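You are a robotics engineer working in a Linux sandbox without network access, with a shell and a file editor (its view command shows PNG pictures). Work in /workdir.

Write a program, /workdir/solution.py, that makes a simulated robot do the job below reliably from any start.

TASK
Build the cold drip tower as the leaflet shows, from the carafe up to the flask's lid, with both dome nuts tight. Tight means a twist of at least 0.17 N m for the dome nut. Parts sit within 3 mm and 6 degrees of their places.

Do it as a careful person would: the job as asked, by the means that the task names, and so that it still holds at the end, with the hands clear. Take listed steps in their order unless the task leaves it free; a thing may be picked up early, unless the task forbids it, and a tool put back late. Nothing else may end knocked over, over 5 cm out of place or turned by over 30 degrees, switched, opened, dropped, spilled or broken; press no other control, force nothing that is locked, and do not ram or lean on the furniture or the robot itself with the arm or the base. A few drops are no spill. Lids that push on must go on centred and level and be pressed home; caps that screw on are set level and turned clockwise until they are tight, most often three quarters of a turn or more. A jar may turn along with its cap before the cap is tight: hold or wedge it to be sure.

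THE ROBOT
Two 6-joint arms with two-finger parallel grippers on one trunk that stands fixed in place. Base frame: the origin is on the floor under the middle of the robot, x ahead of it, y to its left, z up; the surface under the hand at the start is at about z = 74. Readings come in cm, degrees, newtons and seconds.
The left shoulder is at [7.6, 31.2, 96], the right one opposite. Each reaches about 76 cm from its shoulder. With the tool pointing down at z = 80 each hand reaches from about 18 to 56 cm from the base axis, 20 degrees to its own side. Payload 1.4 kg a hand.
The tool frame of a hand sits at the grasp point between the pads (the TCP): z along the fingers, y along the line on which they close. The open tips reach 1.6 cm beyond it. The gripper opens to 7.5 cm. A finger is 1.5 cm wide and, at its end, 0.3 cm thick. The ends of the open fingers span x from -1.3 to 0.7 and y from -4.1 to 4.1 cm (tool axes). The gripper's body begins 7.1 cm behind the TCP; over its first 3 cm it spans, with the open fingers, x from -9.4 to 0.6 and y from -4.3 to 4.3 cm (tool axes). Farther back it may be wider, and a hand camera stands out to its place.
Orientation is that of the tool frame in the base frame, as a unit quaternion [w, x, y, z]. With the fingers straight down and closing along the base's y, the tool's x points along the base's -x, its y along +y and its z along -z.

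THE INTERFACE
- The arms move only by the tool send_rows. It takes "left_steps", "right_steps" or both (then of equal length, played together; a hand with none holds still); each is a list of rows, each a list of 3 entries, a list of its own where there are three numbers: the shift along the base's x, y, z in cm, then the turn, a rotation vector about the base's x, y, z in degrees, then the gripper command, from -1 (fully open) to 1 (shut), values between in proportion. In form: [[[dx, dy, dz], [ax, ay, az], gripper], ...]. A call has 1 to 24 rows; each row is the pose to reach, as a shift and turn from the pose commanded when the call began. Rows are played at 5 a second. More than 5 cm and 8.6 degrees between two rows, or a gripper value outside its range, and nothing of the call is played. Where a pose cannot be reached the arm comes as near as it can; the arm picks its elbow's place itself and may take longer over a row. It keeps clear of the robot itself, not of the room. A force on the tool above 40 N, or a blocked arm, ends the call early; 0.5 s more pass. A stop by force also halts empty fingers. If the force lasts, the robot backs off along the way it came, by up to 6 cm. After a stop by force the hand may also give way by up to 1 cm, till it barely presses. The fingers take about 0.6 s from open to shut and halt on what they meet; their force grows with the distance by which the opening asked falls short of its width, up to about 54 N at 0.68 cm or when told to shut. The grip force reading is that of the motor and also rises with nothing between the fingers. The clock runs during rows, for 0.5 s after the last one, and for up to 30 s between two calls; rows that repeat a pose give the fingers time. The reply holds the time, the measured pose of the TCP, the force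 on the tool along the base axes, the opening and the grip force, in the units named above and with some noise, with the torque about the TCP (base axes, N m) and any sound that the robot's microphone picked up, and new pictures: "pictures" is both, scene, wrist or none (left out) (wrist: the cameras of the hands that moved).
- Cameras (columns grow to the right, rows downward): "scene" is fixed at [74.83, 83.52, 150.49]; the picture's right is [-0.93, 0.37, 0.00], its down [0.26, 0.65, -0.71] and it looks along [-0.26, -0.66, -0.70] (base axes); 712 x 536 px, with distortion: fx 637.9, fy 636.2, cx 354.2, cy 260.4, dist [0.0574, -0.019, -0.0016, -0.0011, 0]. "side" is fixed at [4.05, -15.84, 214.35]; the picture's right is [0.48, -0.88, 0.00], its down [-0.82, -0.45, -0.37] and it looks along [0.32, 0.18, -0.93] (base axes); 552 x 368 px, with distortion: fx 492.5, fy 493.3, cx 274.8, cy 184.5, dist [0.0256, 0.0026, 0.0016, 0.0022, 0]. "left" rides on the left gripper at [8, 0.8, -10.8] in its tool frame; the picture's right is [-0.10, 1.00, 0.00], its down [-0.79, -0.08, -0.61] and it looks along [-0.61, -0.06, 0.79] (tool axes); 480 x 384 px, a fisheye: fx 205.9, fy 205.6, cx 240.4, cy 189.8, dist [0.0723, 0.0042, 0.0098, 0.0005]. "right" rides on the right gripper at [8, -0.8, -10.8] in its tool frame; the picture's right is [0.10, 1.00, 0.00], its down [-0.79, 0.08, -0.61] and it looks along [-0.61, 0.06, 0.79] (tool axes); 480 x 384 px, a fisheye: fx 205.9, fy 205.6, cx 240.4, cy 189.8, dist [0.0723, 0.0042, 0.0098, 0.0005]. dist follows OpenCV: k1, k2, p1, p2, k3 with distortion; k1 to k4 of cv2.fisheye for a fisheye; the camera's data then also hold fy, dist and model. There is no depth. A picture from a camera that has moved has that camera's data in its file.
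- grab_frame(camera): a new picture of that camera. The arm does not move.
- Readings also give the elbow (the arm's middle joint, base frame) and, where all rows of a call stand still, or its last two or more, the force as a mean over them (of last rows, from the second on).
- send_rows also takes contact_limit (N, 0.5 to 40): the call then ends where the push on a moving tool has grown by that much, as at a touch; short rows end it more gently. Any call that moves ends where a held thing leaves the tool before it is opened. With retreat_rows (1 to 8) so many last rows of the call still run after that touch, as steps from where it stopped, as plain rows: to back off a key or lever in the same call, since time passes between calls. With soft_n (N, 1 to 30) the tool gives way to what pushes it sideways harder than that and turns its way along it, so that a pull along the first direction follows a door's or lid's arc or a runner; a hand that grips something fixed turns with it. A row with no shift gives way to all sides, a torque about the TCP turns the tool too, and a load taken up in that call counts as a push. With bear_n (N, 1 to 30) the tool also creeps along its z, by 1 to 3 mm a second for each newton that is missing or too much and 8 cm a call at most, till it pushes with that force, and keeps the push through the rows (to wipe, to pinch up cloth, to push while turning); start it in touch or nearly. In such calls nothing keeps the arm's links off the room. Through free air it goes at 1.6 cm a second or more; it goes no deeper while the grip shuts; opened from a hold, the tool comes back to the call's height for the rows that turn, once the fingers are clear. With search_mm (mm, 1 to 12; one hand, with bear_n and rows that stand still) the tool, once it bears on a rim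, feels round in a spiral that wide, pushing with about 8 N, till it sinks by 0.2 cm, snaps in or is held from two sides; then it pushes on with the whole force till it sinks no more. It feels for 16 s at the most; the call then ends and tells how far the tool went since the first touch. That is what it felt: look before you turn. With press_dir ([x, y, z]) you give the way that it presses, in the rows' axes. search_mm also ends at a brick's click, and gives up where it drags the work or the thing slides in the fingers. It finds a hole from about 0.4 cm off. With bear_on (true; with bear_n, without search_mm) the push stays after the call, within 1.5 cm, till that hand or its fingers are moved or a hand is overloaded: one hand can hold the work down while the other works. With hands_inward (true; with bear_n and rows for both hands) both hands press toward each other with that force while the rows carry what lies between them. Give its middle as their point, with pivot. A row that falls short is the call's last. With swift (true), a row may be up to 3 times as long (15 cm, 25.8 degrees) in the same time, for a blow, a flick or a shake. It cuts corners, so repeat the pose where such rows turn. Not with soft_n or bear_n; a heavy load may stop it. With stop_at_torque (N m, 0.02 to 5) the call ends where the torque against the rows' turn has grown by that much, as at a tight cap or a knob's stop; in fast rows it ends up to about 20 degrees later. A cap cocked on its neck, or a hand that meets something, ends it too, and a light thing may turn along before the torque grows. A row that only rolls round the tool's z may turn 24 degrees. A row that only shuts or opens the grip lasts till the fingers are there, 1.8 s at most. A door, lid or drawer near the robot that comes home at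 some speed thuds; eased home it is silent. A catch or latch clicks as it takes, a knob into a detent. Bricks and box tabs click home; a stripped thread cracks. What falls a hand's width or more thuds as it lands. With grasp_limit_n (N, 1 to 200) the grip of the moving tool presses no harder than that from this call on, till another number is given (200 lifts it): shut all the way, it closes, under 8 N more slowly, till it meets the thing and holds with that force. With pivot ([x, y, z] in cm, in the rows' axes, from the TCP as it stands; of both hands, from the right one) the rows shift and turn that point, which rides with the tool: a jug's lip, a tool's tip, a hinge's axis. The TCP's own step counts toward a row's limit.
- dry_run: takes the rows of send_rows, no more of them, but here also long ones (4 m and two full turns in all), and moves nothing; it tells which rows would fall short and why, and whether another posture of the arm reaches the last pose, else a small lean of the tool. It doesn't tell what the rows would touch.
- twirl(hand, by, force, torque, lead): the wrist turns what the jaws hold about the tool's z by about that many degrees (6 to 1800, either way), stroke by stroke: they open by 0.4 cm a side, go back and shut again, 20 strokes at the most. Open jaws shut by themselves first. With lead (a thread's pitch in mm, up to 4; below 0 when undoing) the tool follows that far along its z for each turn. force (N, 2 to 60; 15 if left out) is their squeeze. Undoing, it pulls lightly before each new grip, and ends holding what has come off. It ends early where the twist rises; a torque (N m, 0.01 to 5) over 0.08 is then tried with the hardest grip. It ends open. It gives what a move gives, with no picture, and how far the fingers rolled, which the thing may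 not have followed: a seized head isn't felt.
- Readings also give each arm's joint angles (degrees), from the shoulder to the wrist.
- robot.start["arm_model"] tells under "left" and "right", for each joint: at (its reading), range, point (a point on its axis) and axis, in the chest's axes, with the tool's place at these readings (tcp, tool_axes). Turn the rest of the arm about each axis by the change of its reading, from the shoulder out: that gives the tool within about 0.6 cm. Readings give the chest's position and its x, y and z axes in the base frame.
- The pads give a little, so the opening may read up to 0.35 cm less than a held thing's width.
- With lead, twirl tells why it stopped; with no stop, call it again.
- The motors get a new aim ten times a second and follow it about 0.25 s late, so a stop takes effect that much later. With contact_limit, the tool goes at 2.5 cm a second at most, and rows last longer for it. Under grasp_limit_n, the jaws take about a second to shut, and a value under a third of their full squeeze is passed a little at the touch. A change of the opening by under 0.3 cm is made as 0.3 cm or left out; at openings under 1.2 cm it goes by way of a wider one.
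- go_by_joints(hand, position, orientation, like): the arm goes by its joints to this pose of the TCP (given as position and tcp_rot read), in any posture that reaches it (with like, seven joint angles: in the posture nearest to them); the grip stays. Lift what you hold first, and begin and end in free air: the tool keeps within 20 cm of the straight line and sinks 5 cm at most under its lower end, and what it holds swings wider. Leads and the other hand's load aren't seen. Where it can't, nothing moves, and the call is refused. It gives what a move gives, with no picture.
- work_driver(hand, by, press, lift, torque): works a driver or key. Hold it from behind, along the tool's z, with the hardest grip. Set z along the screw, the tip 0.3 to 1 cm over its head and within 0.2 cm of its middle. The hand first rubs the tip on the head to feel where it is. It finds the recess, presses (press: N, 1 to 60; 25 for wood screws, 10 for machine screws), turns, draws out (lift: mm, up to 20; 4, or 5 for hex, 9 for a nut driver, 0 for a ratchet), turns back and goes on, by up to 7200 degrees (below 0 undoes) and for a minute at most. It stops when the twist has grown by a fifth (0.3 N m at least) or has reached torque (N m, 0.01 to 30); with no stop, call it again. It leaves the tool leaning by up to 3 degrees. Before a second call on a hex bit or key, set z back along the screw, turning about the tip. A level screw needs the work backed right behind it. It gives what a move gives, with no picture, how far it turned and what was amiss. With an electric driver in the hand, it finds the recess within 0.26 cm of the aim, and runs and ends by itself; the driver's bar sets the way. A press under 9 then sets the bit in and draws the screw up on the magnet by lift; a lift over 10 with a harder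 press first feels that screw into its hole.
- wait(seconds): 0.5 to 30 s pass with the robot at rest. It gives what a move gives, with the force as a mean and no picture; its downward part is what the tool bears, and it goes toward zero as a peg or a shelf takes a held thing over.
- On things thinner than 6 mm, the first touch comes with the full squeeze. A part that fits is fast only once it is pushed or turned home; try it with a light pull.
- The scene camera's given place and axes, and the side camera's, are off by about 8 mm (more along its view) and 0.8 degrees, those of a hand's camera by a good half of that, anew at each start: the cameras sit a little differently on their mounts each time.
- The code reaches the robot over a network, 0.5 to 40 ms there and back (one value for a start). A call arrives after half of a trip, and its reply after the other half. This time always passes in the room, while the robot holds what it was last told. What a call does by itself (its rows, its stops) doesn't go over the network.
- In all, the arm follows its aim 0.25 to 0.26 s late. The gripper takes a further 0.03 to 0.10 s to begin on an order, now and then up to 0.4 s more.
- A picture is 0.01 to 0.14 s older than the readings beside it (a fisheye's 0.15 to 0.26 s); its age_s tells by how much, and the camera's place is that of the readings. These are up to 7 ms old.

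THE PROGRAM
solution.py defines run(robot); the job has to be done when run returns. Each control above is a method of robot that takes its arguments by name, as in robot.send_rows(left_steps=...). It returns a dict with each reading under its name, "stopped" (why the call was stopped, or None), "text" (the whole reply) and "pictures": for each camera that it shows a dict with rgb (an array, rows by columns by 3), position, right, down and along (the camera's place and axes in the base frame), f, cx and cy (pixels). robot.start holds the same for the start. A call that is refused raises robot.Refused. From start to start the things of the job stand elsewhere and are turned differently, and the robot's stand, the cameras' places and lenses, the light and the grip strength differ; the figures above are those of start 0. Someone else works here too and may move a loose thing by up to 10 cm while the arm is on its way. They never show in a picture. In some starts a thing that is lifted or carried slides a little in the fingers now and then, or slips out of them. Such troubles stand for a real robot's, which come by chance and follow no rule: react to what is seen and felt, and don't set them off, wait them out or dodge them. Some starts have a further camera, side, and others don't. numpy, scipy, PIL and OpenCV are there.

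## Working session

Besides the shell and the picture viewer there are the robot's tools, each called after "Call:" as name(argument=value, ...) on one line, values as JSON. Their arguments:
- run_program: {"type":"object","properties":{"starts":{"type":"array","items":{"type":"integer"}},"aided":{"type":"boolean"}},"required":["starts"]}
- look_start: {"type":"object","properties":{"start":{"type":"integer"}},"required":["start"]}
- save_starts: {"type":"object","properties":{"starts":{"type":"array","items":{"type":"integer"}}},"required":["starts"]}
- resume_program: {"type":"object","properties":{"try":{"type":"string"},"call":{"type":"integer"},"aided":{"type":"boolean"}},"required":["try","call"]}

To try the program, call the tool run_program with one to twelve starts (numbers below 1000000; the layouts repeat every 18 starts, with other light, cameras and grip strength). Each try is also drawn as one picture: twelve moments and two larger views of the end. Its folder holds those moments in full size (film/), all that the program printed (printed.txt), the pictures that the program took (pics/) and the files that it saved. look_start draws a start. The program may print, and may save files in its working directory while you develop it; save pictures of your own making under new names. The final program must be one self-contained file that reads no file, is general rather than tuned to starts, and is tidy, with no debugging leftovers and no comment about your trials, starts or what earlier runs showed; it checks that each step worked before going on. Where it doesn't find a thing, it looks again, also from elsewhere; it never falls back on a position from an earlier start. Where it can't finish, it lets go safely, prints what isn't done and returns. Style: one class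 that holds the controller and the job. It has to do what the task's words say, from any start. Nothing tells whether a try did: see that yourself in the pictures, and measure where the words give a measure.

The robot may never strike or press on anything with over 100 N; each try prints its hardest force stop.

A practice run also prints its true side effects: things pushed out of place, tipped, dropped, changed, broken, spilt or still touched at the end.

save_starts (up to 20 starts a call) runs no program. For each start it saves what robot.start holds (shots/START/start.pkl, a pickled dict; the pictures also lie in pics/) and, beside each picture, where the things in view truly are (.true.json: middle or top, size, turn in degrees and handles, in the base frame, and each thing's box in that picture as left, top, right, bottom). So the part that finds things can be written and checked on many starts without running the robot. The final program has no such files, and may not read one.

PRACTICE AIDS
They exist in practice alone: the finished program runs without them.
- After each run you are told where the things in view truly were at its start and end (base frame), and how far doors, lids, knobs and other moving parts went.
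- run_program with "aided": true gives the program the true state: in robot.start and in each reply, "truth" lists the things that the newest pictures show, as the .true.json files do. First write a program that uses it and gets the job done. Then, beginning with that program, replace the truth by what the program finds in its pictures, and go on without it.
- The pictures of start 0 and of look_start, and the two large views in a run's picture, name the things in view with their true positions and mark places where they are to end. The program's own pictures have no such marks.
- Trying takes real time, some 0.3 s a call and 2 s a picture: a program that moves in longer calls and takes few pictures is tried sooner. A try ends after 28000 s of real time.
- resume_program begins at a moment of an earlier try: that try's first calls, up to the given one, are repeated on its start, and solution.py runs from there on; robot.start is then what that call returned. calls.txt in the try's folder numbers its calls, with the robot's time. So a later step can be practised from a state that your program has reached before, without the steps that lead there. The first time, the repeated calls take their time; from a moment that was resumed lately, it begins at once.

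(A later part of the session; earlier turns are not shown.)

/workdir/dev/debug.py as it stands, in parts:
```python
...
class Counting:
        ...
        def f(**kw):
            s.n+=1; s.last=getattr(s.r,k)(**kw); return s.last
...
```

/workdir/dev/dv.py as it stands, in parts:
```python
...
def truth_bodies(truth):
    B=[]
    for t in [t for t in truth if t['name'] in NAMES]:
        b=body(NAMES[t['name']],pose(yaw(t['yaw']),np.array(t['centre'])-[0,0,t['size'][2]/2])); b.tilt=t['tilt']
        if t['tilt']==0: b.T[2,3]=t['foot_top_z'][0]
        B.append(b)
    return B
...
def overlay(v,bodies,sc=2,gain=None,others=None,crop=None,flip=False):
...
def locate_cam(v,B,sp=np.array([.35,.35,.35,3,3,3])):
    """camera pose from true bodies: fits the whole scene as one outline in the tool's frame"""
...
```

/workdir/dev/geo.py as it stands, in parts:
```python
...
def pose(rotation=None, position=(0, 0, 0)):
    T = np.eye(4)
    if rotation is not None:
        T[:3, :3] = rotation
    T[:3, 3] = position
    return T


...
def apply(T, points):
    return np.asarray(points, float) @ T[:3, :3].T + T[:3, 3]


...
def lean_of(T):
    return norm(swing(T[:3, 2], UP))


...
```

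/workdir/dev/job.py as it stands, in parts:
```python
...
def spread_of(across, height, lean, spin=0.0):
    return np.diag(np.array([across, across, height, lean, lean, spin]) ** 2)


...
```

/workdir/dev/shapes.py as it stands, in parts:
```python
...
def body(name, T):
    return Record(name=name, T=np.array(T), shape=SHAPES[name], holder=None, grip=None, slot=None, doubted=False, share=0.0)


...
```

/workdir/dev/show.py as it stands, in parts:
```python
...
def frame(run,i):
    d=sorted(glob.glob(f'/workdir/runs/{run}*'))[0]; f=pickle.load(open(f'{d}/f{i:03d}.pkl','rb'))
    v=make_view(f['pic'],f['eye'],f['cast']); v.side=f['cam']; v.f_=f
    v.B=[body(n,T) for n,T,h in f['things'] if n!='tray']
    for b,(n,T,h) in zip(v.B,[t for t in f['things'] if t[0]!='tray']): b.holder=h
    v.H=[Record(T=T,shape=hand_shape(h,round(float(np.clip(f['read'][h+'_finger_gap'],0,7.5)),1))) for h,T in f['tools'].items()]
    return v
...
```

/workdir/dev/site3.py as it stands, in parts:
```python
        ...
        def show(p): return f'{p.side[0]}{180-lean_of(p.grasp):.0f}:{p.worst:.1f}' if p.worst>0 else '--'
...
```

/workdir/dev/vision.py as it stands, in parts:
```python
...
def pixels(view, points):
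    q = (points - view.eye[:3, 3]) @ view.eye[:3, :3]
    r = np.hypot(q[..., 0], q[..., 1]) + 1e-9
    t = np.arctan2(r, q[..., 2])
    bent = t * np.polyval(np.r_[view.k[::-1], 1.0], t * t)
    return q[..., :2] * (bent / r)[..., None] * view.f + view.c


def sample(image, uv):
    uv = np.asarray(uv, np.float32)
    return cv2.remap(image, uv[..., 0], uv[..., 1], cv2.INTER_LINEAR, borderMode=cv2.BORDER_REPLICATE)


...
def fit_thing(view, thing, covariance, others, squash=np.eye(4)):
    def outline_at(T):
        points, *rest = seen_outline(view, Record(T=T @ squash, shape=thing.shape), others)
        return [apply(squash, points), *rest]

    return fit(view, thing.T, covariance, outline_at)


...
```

View /workdir/v/s.png

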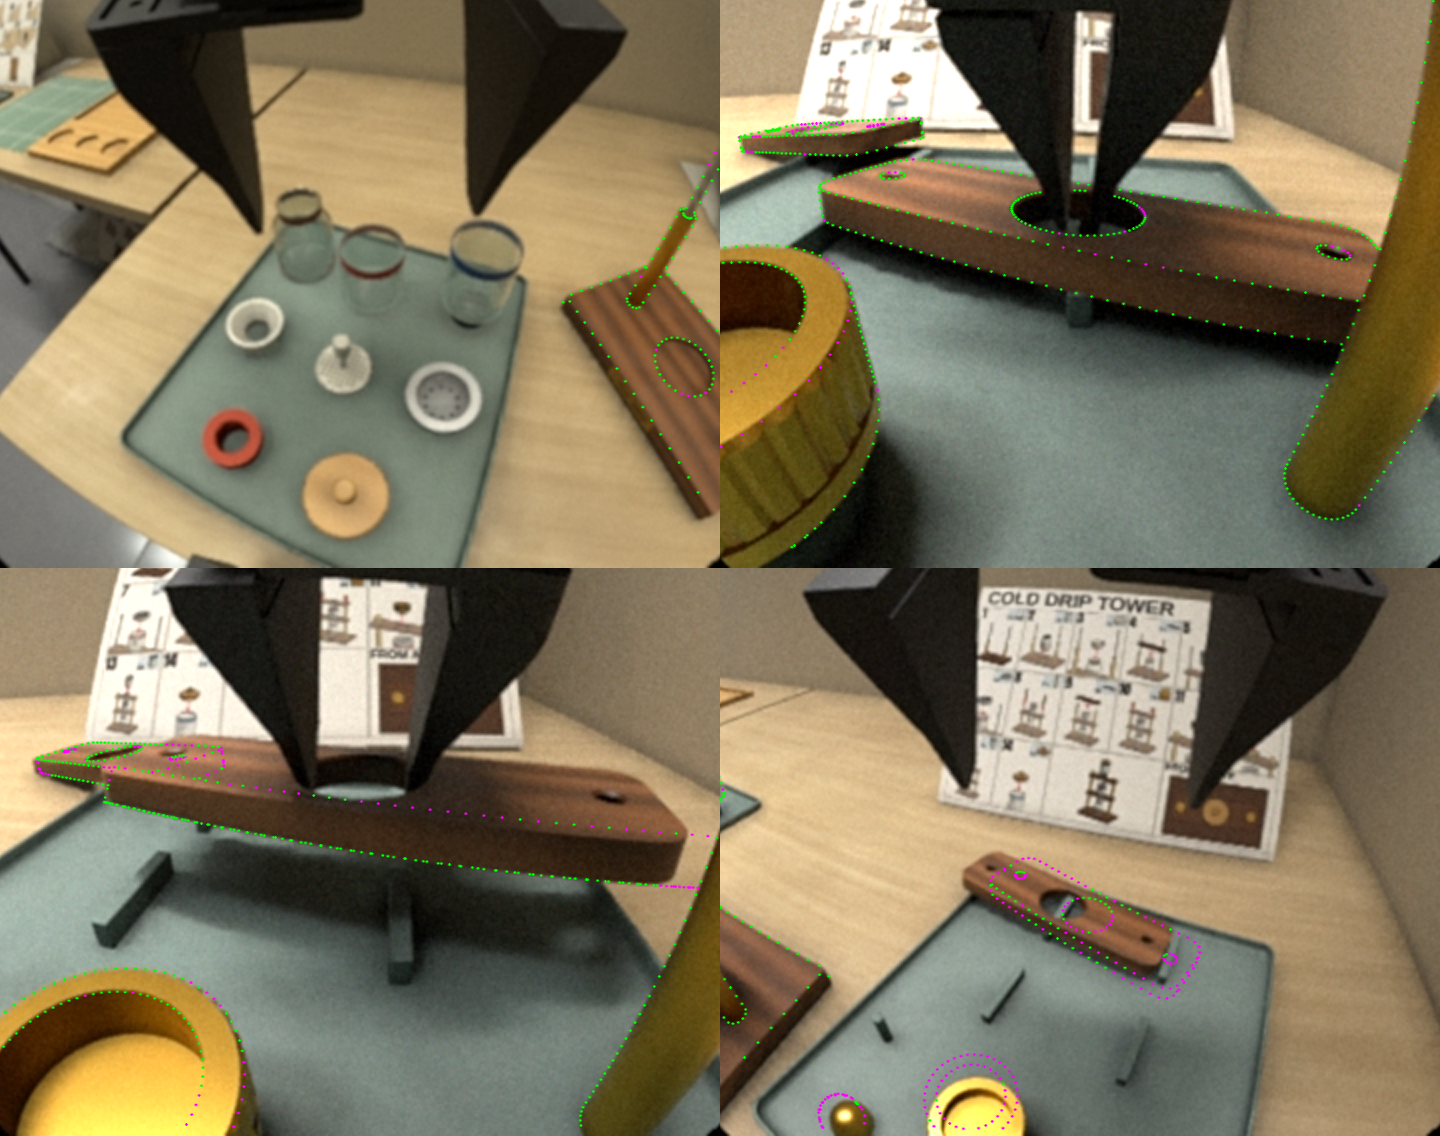

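```bash
cd /workdir/dev; grep "tray" /workdir/runs/051_start*/log.txt | sed 's/.*051_//; s/log.txt//; s/  */ /g; s/\[.tray.\]//' | awk '{printf "%s%s", $0, (NR%2?"   ":"\n")}' | cut -c1-190 | grep -E "start(61|49|38|52)"; cat > q7.py <<'E'
from debug import *
import show
for i in (2,4,6):
    v=show.frame('051_start41',i); tr=[t for t in truth_bodies(v.f_['truth'])]
    if v.side!='left': continue
    r=locate_cam(v,tr); 
    for t in tr:
        if t.name in('beaker','carafe','flask'):
            x=fit_thing(v,t,spread_of(.2,.1,1),v.H); print(i,t.name,'%.2f %.2f %.0f q %.2f'%(x.share,x.tint,x.count,x.share*(0.4+0.6*x.tint)*x.count/(x.count+2)))
            if t.name=='beaker':
                p=apply(t.T,[[2.82*np.cos(a),2.82*np.sin(a),6.7] for a in np.arange(8)*.785]); print(sample(v.tone,pixels(v,p)[None])[0].T)
print(COLOURS['maroon'])
v=show.frame('051_start49',55); f=v.f_
t=[t for t in f['truth'] if t['name']=='tower shelf']; print([(x['centre'],x['yaw'],x['tilt']) for x in t]); print([T[:3,3] for n,T,h in f['things'] if n=='shelf'],f['tools']['right'][:3,3])
x=min(t,key=lambda x:x['centre'][0]); sh=body('shelf',pose(yaw(x['yaw']),np.array(x['centre'])-[0,0,.6]))
others=[b for b in v.B if not b.holder]+v.H
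for w in (.2,.5):
    r=fit_thing(v,sh,spread_of(w,w,3,3),others); print(r.share,r.count,r.T[:3,3],lean_of(r.T))
sh.T=r.T; cv2.imwrite('/workdir/v/s.png',overlay(v,[sh],2,others=others,flip=True)[200:,120:-120,::-1])
E
sed -i '1a from dv import *' q7.py; python3 q7.py
```

```text
start38/:[3 4s] f1 find l  tray:0.92/0.9/42 tray [34.39 37.21] 83   start38/:[4 4s] f1 find r  tray:0.75/0.6/42 tray [ 34.79 -24.3 ] 86
start38/:[6 9s] f3 find l  tray:0.87/0.9/70 tray [34.37 37.34] 85   start38/:[8 15s] f4 find r  tray:0.74/0.7/68 tray [ 34.43 -24.17] 86
start49/:[3 4s] f1 find l  tray:0.89/1.0/66 tray [53.53 40.69] 87   start49/:[4 4s] f1 find r  tray:0.75/0.8/65 tray [ 54.65 -17.56] 87
start49/:[6 10s] f3 find l  tray:0.95/0.9/67 tray [52.9 41.92] 89   start49/:[8 16s] f4 find r  tray:0.80/0.8/71 tray [ 54.5 -17.19] 87
start52/:[3 4s] f1 find l  tray:1.00/1.0/41 tray [34.36 38.24] 93   start52/:[4 4s] f1 find r  tray:0.59/0.9/37 tray [ 28.97 -24.12] 88
start52/:[6 9s] f3 find l  tray:0.90/0.9/67 tray [34.67 38.16] 93   start52/:[8 15s] f4 find r  tray:0.65/0.8/75 tray [ 33.5 -24.17] 88
start61/:[3 4s] f1 find l  tray:0.92/0.9/64 tray [54.86 36.58] 92   start61/:[4 4s] f1 find r  tray:0.80/0.7/65 tray [ 55.2 -23.22] 88
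start61/:[6 10s] f3 find l  tray:0.95/0.9/81 tray [54.99 35.96] 91   start61/:[8 16s] f4 find r  tray:0.57/0.8/64 tray [ 51.96 -23.08] 88Traceback (most recent call last):
  File "/workdir/dev/q7.py", line 7, in <module>
    r=locate_cam(v,tr);
  File "/workdir/dev/dv.py", line 51, in locate_cam
    tool=v.eye@inverse(v.mount); hb=hand_body(v); eye0=v.eye.copy()
                       ^^^^^^^
AttributeError: 'types.SimpleNamespace' object has no attribute 'mount'
```

View /workdir/v/s.png

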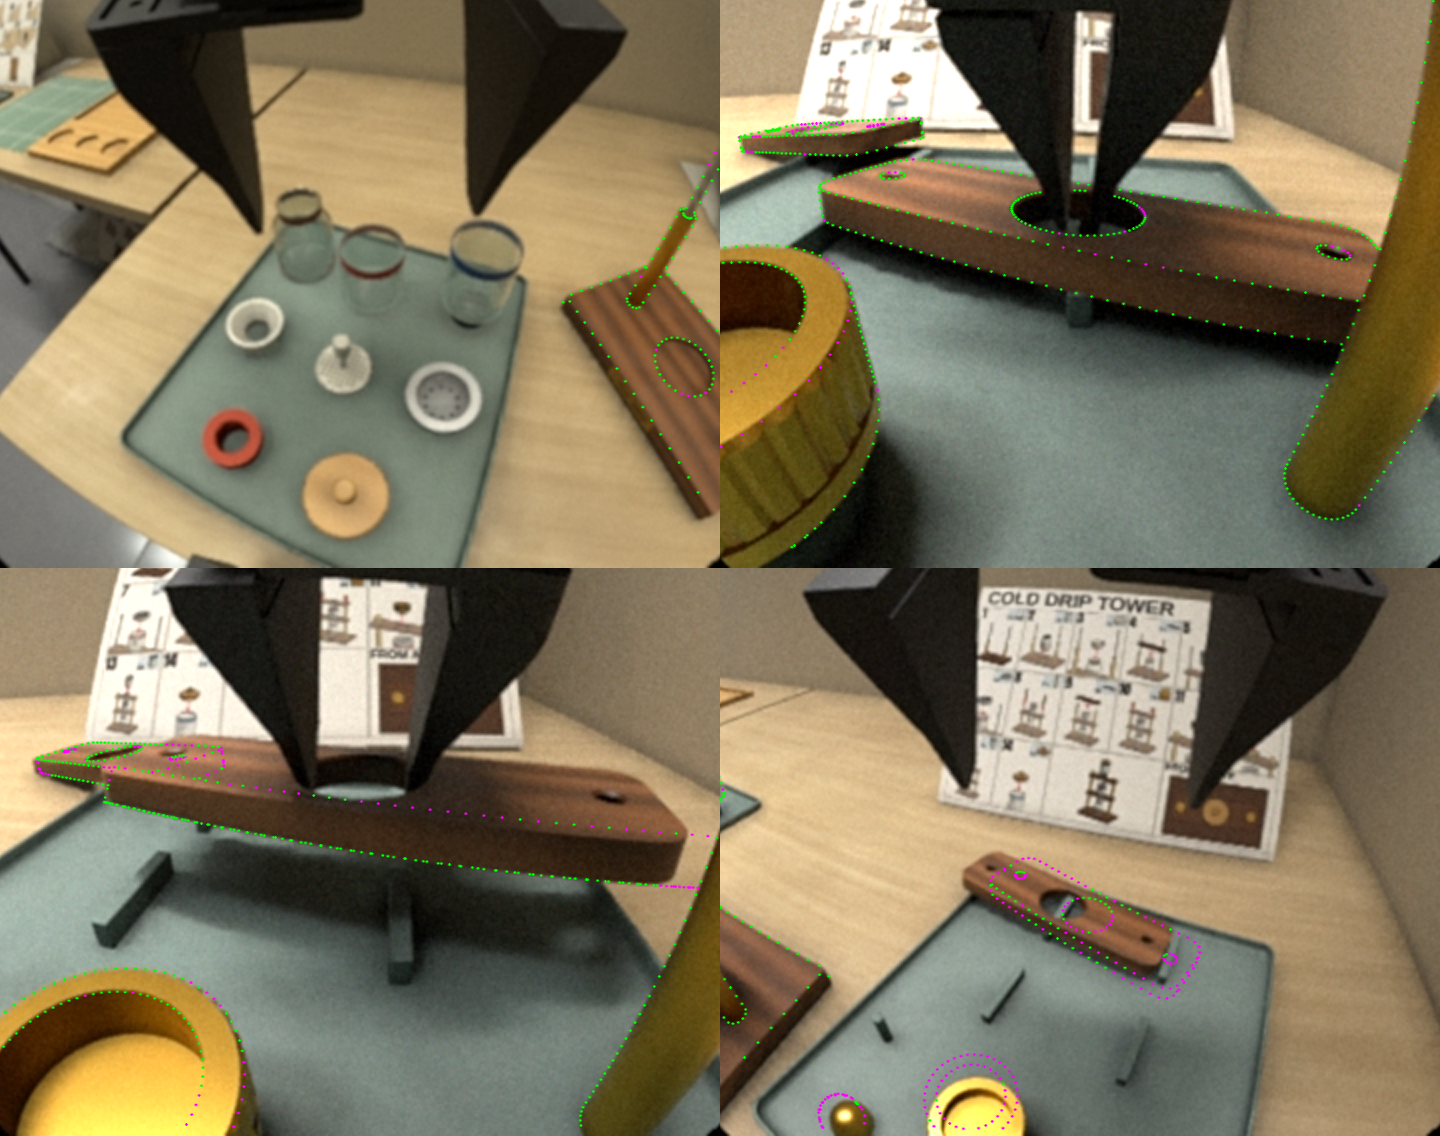

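```bash
cd /workdir && wc -l dev/*.py && cat dev/geo.py dev/arm.py
```

```text
    98 dev/arm.py
    14 dev/blur.py
    16 dev/cache.py
    59 dev/cam.py
    22 dev/carry1.py
   124 dev/debug.py
    14 dev/depth.py
    94 dev/dv.py
   231 dev/e1.py
     9 dev/edit.py
    22 dev/errmodel.py
    53 dev/fitfingers.py
    28 dev/fitshape.py
    27 dev/flask1.py
    28 dev/fr.py
     8 dev/fr2.py
    16 dev/fr3.py
    13 dev/fr4.py
   122 dev/geo.py
  1090 dev/job.py
   998 dev/job_048.py
  1026 dev/job_050.py
   585 dev/job_v1.py
   659 dev/job_v2.py
   672 dev/job_v3.py
   894 dev/job_v4.py
   908 dev/job_v5.py
    59 dev/kin.py
    48 dev/lab.py
    34 dev/nut1.py
    11 dev/nut2.py
    13 dev/parts_view.py
   530 dev/plan.py
   519 dev/plan_050.py
   258 dev/plan_v2.py
   260 dev/plan_v3.py
   455 dev/plan_v4.py
   455 dev/plan_v5.py
    18 dev/q1.py
    11 dev/q2.py
    18 dev/q3.py
    14 dev/q4.py
    37 dev/q5.py
    14 dev/q6.py
    20 dev/q7.py
    18 dev/q8.py
    47 dev/seal1.py
   183 dev/shapes.py
    16 dev/sheet.py
    39 dev/shelf1.py
    23 dev/show.py
     8 dev/site1.py
    15 dev/site2.py
    24 dev/site3.py
    14 dev/site4.py
    16 dev/site5.py
     8 dev/site6.py
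    18 dev/site7.py
     9 dev/t1.py
    16 dev/t10.py
    22 dev/t11.py
    24 dev/t2.py
    20 dev/t3.py
    16 dev/t4.py
    20 dev/t5.py
    12 dev/t6.py
     7 dev/t7.py
    15 dev/t8.py
    15 dev/t9.py
    23 dev/tones.py
    13 dev/top.py
   326 dev/vision.py
    34 dev/world.py
 11605 total
import itertools
from functools import lru_cache
from types import SimpleNamespace as Record

import cv2
import numpy as np
from scipy.spatial import ConvexHull
from scipy.spatial.distance import cdist
from scipy.spatial.transform import Rotation

# ---------------------------------------------------------------- poses (cm, degrees)

UP = np.array([0.0, 0.0, 1.0])


def unit(v):
    v = np.asarray(v, float)
    return v / (np.sqrt((v * v).sum(-1, keepdims=True)) + 1e-12)


def norm(v):
    return float(np.linalg.norm(v))


def wrap(angle, period=360.0):
    return (angle + period / 2) % period - period / 2


def turn(rotvec):
    return cv2.Rodrigues(np.radians(np.asarray(rotvec, float)))[0]


def turn_of(matrix):
    return np.degrees(Rotation.from_matrix(matrix).as_rotvec())


def yaw(angle):
    return turn([0, 0, angle])


def heading(v):
    return float(np.degrees(np.arctan2(v[1], v[0])))


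def toward(angle):
    return np.array([np.cos(np.radians(angle)), np.sin(np.radians(angle)), 0.0])


def pose(rotation=None, position=(0, 0, 0)):
    T = np.eye(4)
    if rotation is not None:
        T[:3, :3] = rotation
    T[:3, 3] = position
    return T


def inverse(T):
    return np.linalg.inv(T)


def apply(T, points):
    return np.asarray(points, float) @ T[:3, :3].T + T[:3, 3]


def shifted(T, shift):
    return pose(T[:3, :3], T[:3, 3] + shift)


def raised(T, height):
    return shifted(T, height * UP)


def twisted(T, twist):
    """T shifted by twist[:3] and turned about its own origin by twist[3:]."""
    return pose(turn(twist[3:]) @ T[:3, :3], T[:3, 3] + twist[:3])


def twist_between(A, B):
    return np.concatenate([B[:3, 3] - A[:3, 3], turn_of(B[:3, :3] @ A[:3, :3].T)])


def lever(offset):
    """The matrix that carries a twist over to a point at this offset."""
    M = np.eye(6)
    M[:3, 3:] = np.radians(np.cross(np.eye(3), offset)).T
    return M


def about(point, rotvec):
    """The motion that turns round a point."""
    R = turn(rotvec)
    return pose(R, np.asarray(point) - R @ point)


def swing(a, b):
    """The shortest rotation vector that takes direction a to direction b."""
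    axis = np.cross(a, b)
    return unit(axis) * np.degrees(np.arctan2(norm(axis), np.dot(a, b)))


def lean_of(T):
    return norm(swing(T[:3, 2], UP))


def tool_axes(azimuth, tilt, roll=0.0):
    """Fingers that point down, leaned forward by tilt along the azimuth."""
    return yaw(azimuth) @ turn([0, -tilt, 0]) @ np.diag([-1.0, 1.0, -1.0]) @ yaw(roll)


def azimuth_of(T):
    return wrap(heading(T[:3, 1]) - 90)


def steps_between(A, B, stride, swivel):
    """Even steps from A, which is left out, to B."""
    twist = twist_between(A, B)
    count = max(1, int(np.ceil(max(norm(twist[:3]) / stride, norm(twist[3:]) / swivel))))
    return [twisted(A, twist * k / count) for k in range(1, count + 1)]


def steps_through(poses, stride, swivel):
    return [T for A, B in zip(poses, poses[1:]) for T in steps_between(A, B, stride, swivel)]
from geo import *

# ---------------------------------------------------------------- the arms

SIDES = ('left', 'right')
OTHER = {'left': 'right', 'right': 'left'}
OUTWARD = {'left': 1, 'right': -1}
SHOULDERS = {'left': np.array([6.0, 30.0, 96.0]), 'right': np.array([6.0, -30.0, 96.0])}
SHOULDER_OFFSET, UPPER_ARM, FOREARM, ELBOW_BEND, WRIST_LINK = 2.0, 26.4, 25.23, 13.76, 7.41
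WRIST_TO_TCP = np.array([4.4, 0.0, 16.65])
JOINT_STIFFNESS = np.array([1.4, 1.4, 1.4, 0.17, 0.17, 0.17])  # N m per degree
JOINT_LIMITS = np.array([[-140, 140], [-88, 118], [ELBOW_BEND + 8, 175], [-88, 88], [-88, 88], [-118, 118]])


def nearer_side(point):
    return min(SIDES, key=lambda side: norm(point - SHOULDERS[side]))


def posture(side, T):
    """The joint angles, axes and places that put the tool at T, or None out of reach.

    The margin is in degrees to the nearest joint limit; a centimetre of spare reach counts as three."""
    wrist = T[:3, 3] - T[:3, :3] @ WRIST_TO_TCP
    offset = wrist - SHOULDERS[side]
    sweep = heading(offset)
    ahead, across = toward(sweep), toward(sweep + 90)
    z = T[:3, 2]
    pitch = np.arctan2(z @ ahead, z[2]) % (2 * np.pi)
    link = np.sin(pitch) * ahead + np.cos(pitch) * UP
    hinge = np.cos(pitch) * ahead - np.sin(pitch) * UP
    span = offset - SHOULDER_OFFSET * ahead - WRIST_LINK * link
    cosine = (span @ span - UPPER_ARM ** 2 - FOREARM ** 2) / (2 * UPPER_ARM * FOREARM)
    if abs(cosine) > 1:
        return None
    bend = np.arccos(cosine)
    lift = np.arctan2(span @ ahead, span[2]) - np.arctan2(FOREARM * np.sin(bend), UPPER_ARM + FOREARM * cosine)
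    shoulder = SHOULDERS[side] + SHOULDER_OFFSET * ahead
    elbow = shoulder + UPPER_ARM * (np.sin(lift) * ahead + np.cos(lift) * UP)
    lift, bend, pitch = np.degrees([lift, bend + np.radians(ELBOW_BEND), pitch])
    angles = np.array([sweep, lift, bend, pitch - lift - bend, np.degrees(np.arcsin(z @ across)),
                       heading([hinge @ T[:3, 0], -hinge @ T[:3, 1]])])
    return Record(angles=angles, axes=np.array([UP, across, across, across, -hinge, z]),
                  places=np.array([SHOULDERS[side], shoulder, elbow, shoulder + span, wrist, wrist]),
                  margin=min((angles - JOINT_LIMITS[:, 0]).min(), (JOINT_LIMITS[:, 1] - angles).min(),
                             3 * (UPPER_ARM + FOREARM - norm(span))))


def reachable(side, T, spare):
    """The pose T, or the nearest one with the tool leaned or drawn in that leaves the joints so many degrees to spare."""
    offset = T[:3, 3] - SHOULDERS[side]
    across = np.r_[0, 0, 0, toward(heading(offset) + 90)]
    for amount, way in itertools.product(np.arange(0, 12, 0.5), (across, -across, np.r_[-unit(offset) / 4, 0, 0, 0])):
        joints = posture(side, twisted(T, amount * way))
        if joints and joints.margin > spare:
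            return twisted(T, amount * way)
    return T


def joint_rates(side, T):
    """The tool's twist per degree of each joint."""
    joints = posture(side, T)
    if joints is None:
        return joint_rates(side, shifted(T, 0.02 * (SHOULDERS[side] - T[:3, 3])))
    return np.hstack([np.radians(np.cross(joints.axes, T[:3, 3] - joints.places)), joints.axes]).T


@lru_cache(maxsize=None)
def usual_rates(side):
    return joint_rates(side, pose(tool_axes(0, 30), SHOULDERS[side] * [0, 0.6, 0] + [42, 0, 88]))


def error_rates(side, T):
    """How an arm's errors twist the true tool away from a reading T: six joint offsets, a constant and a wandering twist."""
    rates = joint_rates(side, T)
    rates[:3] -= usual_rates(side)[:3]
    return np.hstack([rates, np.eye(6), np.eye(6)])


def give(side, T, force, torque=(0, 0, 0)):
    """The twist by which the command has to lead the soft arm for the tool to exert this force and torque."""
    rates = joint_rates(side, T)
    return rates @ (rates.T @ np.r_[np.degrees(force) / 100, torque] / JOINT_STIFFNESS)


def leaning_on(side, T, force):
    """The command at which the soft arm, held up at T, exerts this force."""
    bend = joint_rates(side, T)[:3].T @ np.degrees(force) / 100 / JOINT_STIFFNESS
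    for _ in range(4):
        T = twisted(T, joint_rates(side, T) @ bend / 4)
    return T


def link_balls(joints):
    """Centres and radii of balls that cover the arm from its upper link to the wrist."""
    _, shoulder, elbow, knuckle, wrist, _ = joints.places
    centres = [(shoulder + elbow) / 2, elbow, *np.linspace(elbow, knuckle, 5)[1:], wrist,
               wrist + 2.5 * joints.axes[4], wrist - 2.5 * joints.axes[4]]
    return np.array(centres), np.array([5.0, 6.0, 4.5, 4.0, 4.0, 4.5, 4.2, 4.0, 4.0])
```

```bash
cd /workdir && cat dev/shapes.py
```

```text
from geo import *

# ---------------------------------------------------------------- shapes

# Each material's chroma (log red/green, log blue/green, against the table's), its spread, and its range of log brightness.
COLOURS = dict(
    walnut=(0.17, -0.05, 0.07, 0.09, 3.2, 4.6), brass=(0.14, -0.58, 0.16, 0.21, 3.2, 5.2), steel=(-0.05, 0.1, 0.07, 0.1, 3.5, 5.5),
    white=(-0.12, 0.19, 0.052, 0.07, 3.8, 5.6), red=(0.6, 0.0, 0.17, 0.11, 3.2, 4.8), beech=(0.06, -0.09, 0.05, 0.07, 4.0, 5.2),
    blue=(-0.28, 0.47, 0.14, 0.21, 3.1, 4.5), maroon=(0.4, 0.05, 0.22, 0.11, 3.1, 4.5), brown=(0.1, -0.06, 0.12, 0.14, 2.9, 4.3),
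    bright=(-0.09, 0.17, 0.09, 0.12, 3.5, 5.6),
    glass=(-0.12, 0.1, 0.2, 0.2, 3.6, 5.4), tray=(-0.25, 0.2, 0.06, 0.07, 3.7, 4.9), black=(0, 0, 0.2, 0.25, 0, 3.8))
TABLE = 74.0
TRAY_FLOOR, TRAY_RIM, RIB_TOP = 0.4, 0.85, 1.55
RIB_PAIRS, RIB_SPAN = (1.6, 10.2), 4.8
OPEN = 7.5
ROD_SPAN, ROD_TOP, SLEEVE_TOP, BASE_TOP = 7.8, 27.6, 13.5, 2.15
RODS = ((-ROD_SPAN, 0), (ROD_SPAN, 0))


def cone(r0, z0, r1, z1, colour, at=(0, 0), kind='cone', spacing=1.0):
    return Record(kind=kind, r0=r0, z0=z0, r1=r1, z1=z1, at=np.array(at, float), colour=colour, spacing=spacing, flat=False,
                  opaque=kind != 'bore' and colour != 'glass', middle=np.array([*at, (z0 + z1) / 2]))


def bore(r, z, colour, at=(0, 0)):
    return cone(r, z, r, z, colour, at, kind='bore')


def band(r, z0, z1, colour):
    return cone(r, z0, r, z1, colour, kind='band')


def lathe(colour, *profile):
    """Stacked cones from (radius, height) points."""
    solids = [cone(*a, *b, colour) for a, b in zip(profile, profile[1:]) if b[1] > a[1]]
    for solid, above in zip(solids, solids[1:] + [None]):
        solid.flat = colour != 'glass' and solid.r1 > 1.5 and (above is None or above.r0 < solid.r1)
    return solids


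def hull(corners, colour=None, lines=(), opaque=True, spacing=1.0):
    corners = np.array(list(corners), float)
    planes = ConvexHull(corners).equations
    planes = planes[np.unique(planes.round(4), axis=0, return_index=True)[1]]
    return Record(kind='hull', corners=corners, planes=planes, colour=colour, lines=lines, opaque=opaque, spacing=spacing,
                  middle=corners.mean(0))


def box(xs, ys, zs, opaque=True):
    return hull(itertools.product(xs, ys, zs), opaque=opaque)


def slab(hx, hy, corner, z0, z1, colour, opaque=True, spacing=1.5, shadowed=False):
    """A plate with rounded corners; the lower edges of a shadowed one are of no use in a picture."""
    arcs = np.radians(np.arange(4)[:, None] * 90 + (np.linspace(0, 90, 4) if corner else np.zeros(1)))
    signs = np.array([[1, 1], [-1, 1], [-1, -1], [1, -1]])[:, None]
    outline = (signs * [hx - corner, hy - corner] + corner * np.stack([np.cos(arcs), np.sin(arcs)], -1)).reshape(-1, 2)
    low, high = (np.c_[outline, np.full(len(outline), z)] for z in (z0, z1))
    lines = [(high[i - 1], high[i], True) for i in range(len(outline))] + [(a, b, False) for a, b in zip(low, high)]
    lines += [(low[i - 1], low[i], False) for i in range(len(outline)) if not shadowed]
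    return hull(np.vstack([low, high]), colour, lines, opaque, spacing)


def solid_balls(solid):
    """Balls (x, y, z, radius) that stand for a solid when clearances are measured."""
    if solid.kind == 'hull':
        low, high = solid.corners.min(0), solid.corners.max(0)
        axes = [np.linspace(a, b, 2 + int((b - a) / (1.2 * solid.spacing))) for a, b in zip(low, high)]
        points = np.array(list(itertools.product(*axes)))
        depth = (points @ solid.planes[:, :3].T + solid.planes[:, 3]).max(1)
        points = np.vstack([solid.corners, points[np.abs(depth) < 0.5]])
        return np.c_[points, np.full(len(points), 0.05)]
    balls = []
    for t in np.linspace(0, 1, 2 + int((solid.z1 - solid.z0) / 0.9)):
        r, z = solid.r0 + t * (solid.r1 - solid.r0), solid.z0 + t * (solid.z1 - solid.z0)
        if r < 0.85:
            balls.append([*solid.at, z, r])
        else:
            balls += [[*(solid.at + r * toward(a)[:2]), z, 0.05] for a in np.linspace(0, 360, int(6 * r) + 2)[1:]]
    return np.array(balls)


def shape(solids):
    for solid in solids:
        solid.skin = solid_balls(solid)[:, :3] if solid.kind == 'hull' else np.array([
            [*(solid.at + r * toward(a)[:2]), z] for r, z in ((solid.r0, solid.z0), (solid.r1, solid.z1)) for a in range(0, 360, 20)])
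    balls = np.vstack([solid_balls(solid) for solid in solids])
    low, high = (balls[:, :3] - balls[:, 3:] * [1, 1, 0]).min(0), (balls[:, :3] + balls[:, 3:] * [1, 1, 0]).max(0)
    is_round = all(s.kind != 'hull' for s in solids)
    outer = slab(high[0], high[1], high[0] - 0.01 if is_round else 0, low[2], high[2], None)
    return Record(solids=solids, balls=balls, middle=(low + high) / 2, size=norm(high - low) / 2, radius=high[0],
                  height=high[2], round=is_round, outer=outer)


SHAPES = dict(
    base=shape([slab(11, 6.5, 0, 0.3, BASE_TOP, 'walnut', spacing=2, shadowed=True), bore(3.0, BASE_TOP, 'walnut')] + [
        solid for at in RODS for solid in (cone(0.77, BASE_TOP, 0.77, SLEEVE_TOP, 'brass', at, spacing=2),
                                           cone(0.38, SLEEVE_TOP, 0.38, ROD_TOP - 0.25, 'steel', at, spacing=2),
                                           cone(0.38, ROD_TOP - 0.25, 0.2, ROD_TOP, 'steel', at, spacing=2))]),
    shelf=shape([slab(9.5, 2.89, 1.17, 0, 1.2, 'walnut'), bore(2.1, 1.2, 'walnut')] + [bore(0.5, 1.2, 'walnut', at) for at in RODS]),
    tray=shape([slab(13.5, 15.1, 1.3, 0, TRAY_RIM, 'tray', opaque=False, spacing=3, shadowed=True)]),
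    carafe=shape(lathe('glass', (2.92, 0), (2.92, 5.7), (2.11, 7.55)) + [band(2.13, 7.55, 8.56, 'brown')]),
    beaker=shape(lathe('glass', (1.9, 0), (1.9, 1.2), (2.8, 1.2), (2.8, 6.18)) + [band(2.82, 6.18, 7.19, 'maroon')]),
    flask=shape(lathe('glass', (1.13, 0), (1.13, 1.85), (2.89, 2.75), (2.89, 8.51)) + [band(2.91, 8.51, 9.5, 'blue')]),
    collar=shape(lathe('bright', (1.55, 0), (1.55, 0.87), (2.5, 0.87), (2.5, 2.18)) + [bore(2.19, 2.18, 'bright')]),
    dish=shape(lathe('white', (2.3, 0), (2.3, 0.65), (2.9, 0.65), (2.9, 1.7)) + [bore(2.13, 1.7, 'white')]),
    filter=shape(lathe('white', (2.37, 0), (2.37, 0.57), (0.3, 0.57), (0.3, 3.2), (0.69, 3.2), (0.69, 4.52), (0.54, 4.68))),
    seal=shape(lathe('red', (1.76, 0), (1.76, 1.46), (2.21, 1.46), (2.21, 2.25)) + [bore(1.21, 2.25, 'red')]),
    lid=shape(lathe('beech', (2.45, 0), (2.45, 0.65), (2.94, 0.65), (2.94, 1.34), (2.83, 1.5), (0.78, 1.5), (0.78, 2.88), (0.58, 3.08))),
    valve=shape(lathe('brass', (0.1, 0), (0.72, 1.45), (1.97, 1.45), (1.97, 2.17), (2.48, 2.17), (2.48, 4)) + [bore(1.84, 4, 'brass')]),
    nut=shape(lathe('brass', (1.2, 0), (1.2, 1.15), (1.04, 1.72), (0.85, 2.02), (0.33, 2.37))),
    spacer=shape(lathe('brass', (0.79, 0), (0.79, 10.5))))


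@lru_cache(maxsize=None)
def hand_shape(side, gap):
    """The gripper and its camera in the tool's frame."""
    tip = [(x, y, 1.62) for x in (0.65, -0.4) for y in (0, 0.3)]
    neck = [(0.65, 0, -1.13), (0.65, 0.78, -1.13), (-2.95, 0, -1.13), (-2.95, 0.6, -1.13)]
    root = list(itertools.product((0.75, -6.2), (0, 2.65), (-4.7, -5.6)))
    horn = list(itertools.product((0.75, -9.4), (0, 2.65), (-4.7, -5.6))) + [(0.75, 0, -7.2), (-9.4, 0, -7.2)]
    solids = [hull((np.array(corners) + [0, gap / 2, 0]) * [1, sign, 1])
              for corners in (tip + neck, neck + root, horn) for sign in (-1, 1)]
    y = 0.8 if side == 'left' else -0.8
    solids += [box((-9.4, 0.8), (-3.2, 3.2), (-7.2, -5.3)), box((-9.4, 0.8), (-4.9, 4.9), (-8.8, -6.9)),
               box((-7.5, -1.3), (-3.1, 3.1), (-16, -8.8)), box((-1.3, 8), (-1.3, 1.3), (-11.5, -10.3), opaque=False),
               box((6.5, 9.5), (y - 1.2, y + 1.2), (-12.3, -9.3), opaque=False)]
    hand = shape(solids)
    most = max(len(solid.planes) for solid in solids)
    hand.planes = np.array([np.resize(solid.planes, (most, 4)) for solid in solids])
    hand.corners = np.vstack([solid.corners for solid in solids])
    hand.owners = np.concatenate([np.full(len(solid.corners), i) for i, solid in enumerate(solids)])
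    return hand


def finger_outline(gap):
    """Points on the fingers' outline as their own camera sees it, with tangents, outward directions and colours."""
    lines = (((0.63, 0.29, 1.52), (0.64, 0.75, -1.13), 12, 1), ((0.64, 0.75, -1.13), (0.65, 1.62, -3.2), 14, 1),
             ((-1.01, -0.01, 1.03), (-4.75, 0.2, -3.24), 20, -1))
    rows = []
    for sign, (a, b, count, outward) in itertools.product((-1, 1), lines):
        a, b = ((np.array(p) + [0, gap / 2, 0]) * [1, sign, 1] for p in (a, b))
        rows += [(a + (k + 0.5) / count * (b - a), unit(b - a), [0, sign * outward, 0], COLOURS['black'], 1) for k in range(count)]
    return [np.array(column, float) for column in zip(*rows)]


def body(name, T):
    return Record(name=name, T=np.array(T), shape=SHAPES[name], holder=None, grip=None, slot=None, doubted=False, share=0.0)


def middle_of(thing):
    return apply(thing.T, thing.shape.middle)


def among(thing, things):
    return any(thing is other for other in things)


def upright_rests(name):
    """The poses in which a thing stands as it is laid out, relative to a point of the table."""
    height = dict(base=0.0, tray=0.0, shelf=1.3).get(name, TRAY_FLOOR)
    return [pose(yaw(angle), height * UP) for angle in ([0] if SHAPES[name].round else np.arange(0, 180, 7.5))]


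def overlap(a, b):
    reach = sum(thing.shape.outer.corners[:, 1].max() for thing in (a, b))
    return 'tray' not in (a.name, b.name) and norm((middle_of(a) - middle_of(b))[:2]) < 0.8 * reach


def within(thing, vessel):
    """Whether this is the filter down in the beaker, where its faint edges are lost among those of the glass."""
    x, y, z = apply(inverse(vessel.T), thing.T[:3, 3])
    return (thing.name, vessel.name) == ('filter', 'beaker') and np.hypot(x, y) < 1 and z < vessel.shape.height - 0.3


def beyond(thing, points):
    """How far points lie outside a thing's ground plan."""
    return (np.abs(apply(inverse(thing.T), points)[..., :2]) - thing.shape.outer.corners[:, :2].max(0)).max(-1)


def table_cells(low, high, step):
    xs, ys = (np.arange(a, b, step) for a, b in zip(low, high))
    return np.array(list(itertools.product(xs, ys, [TABLE])))
```

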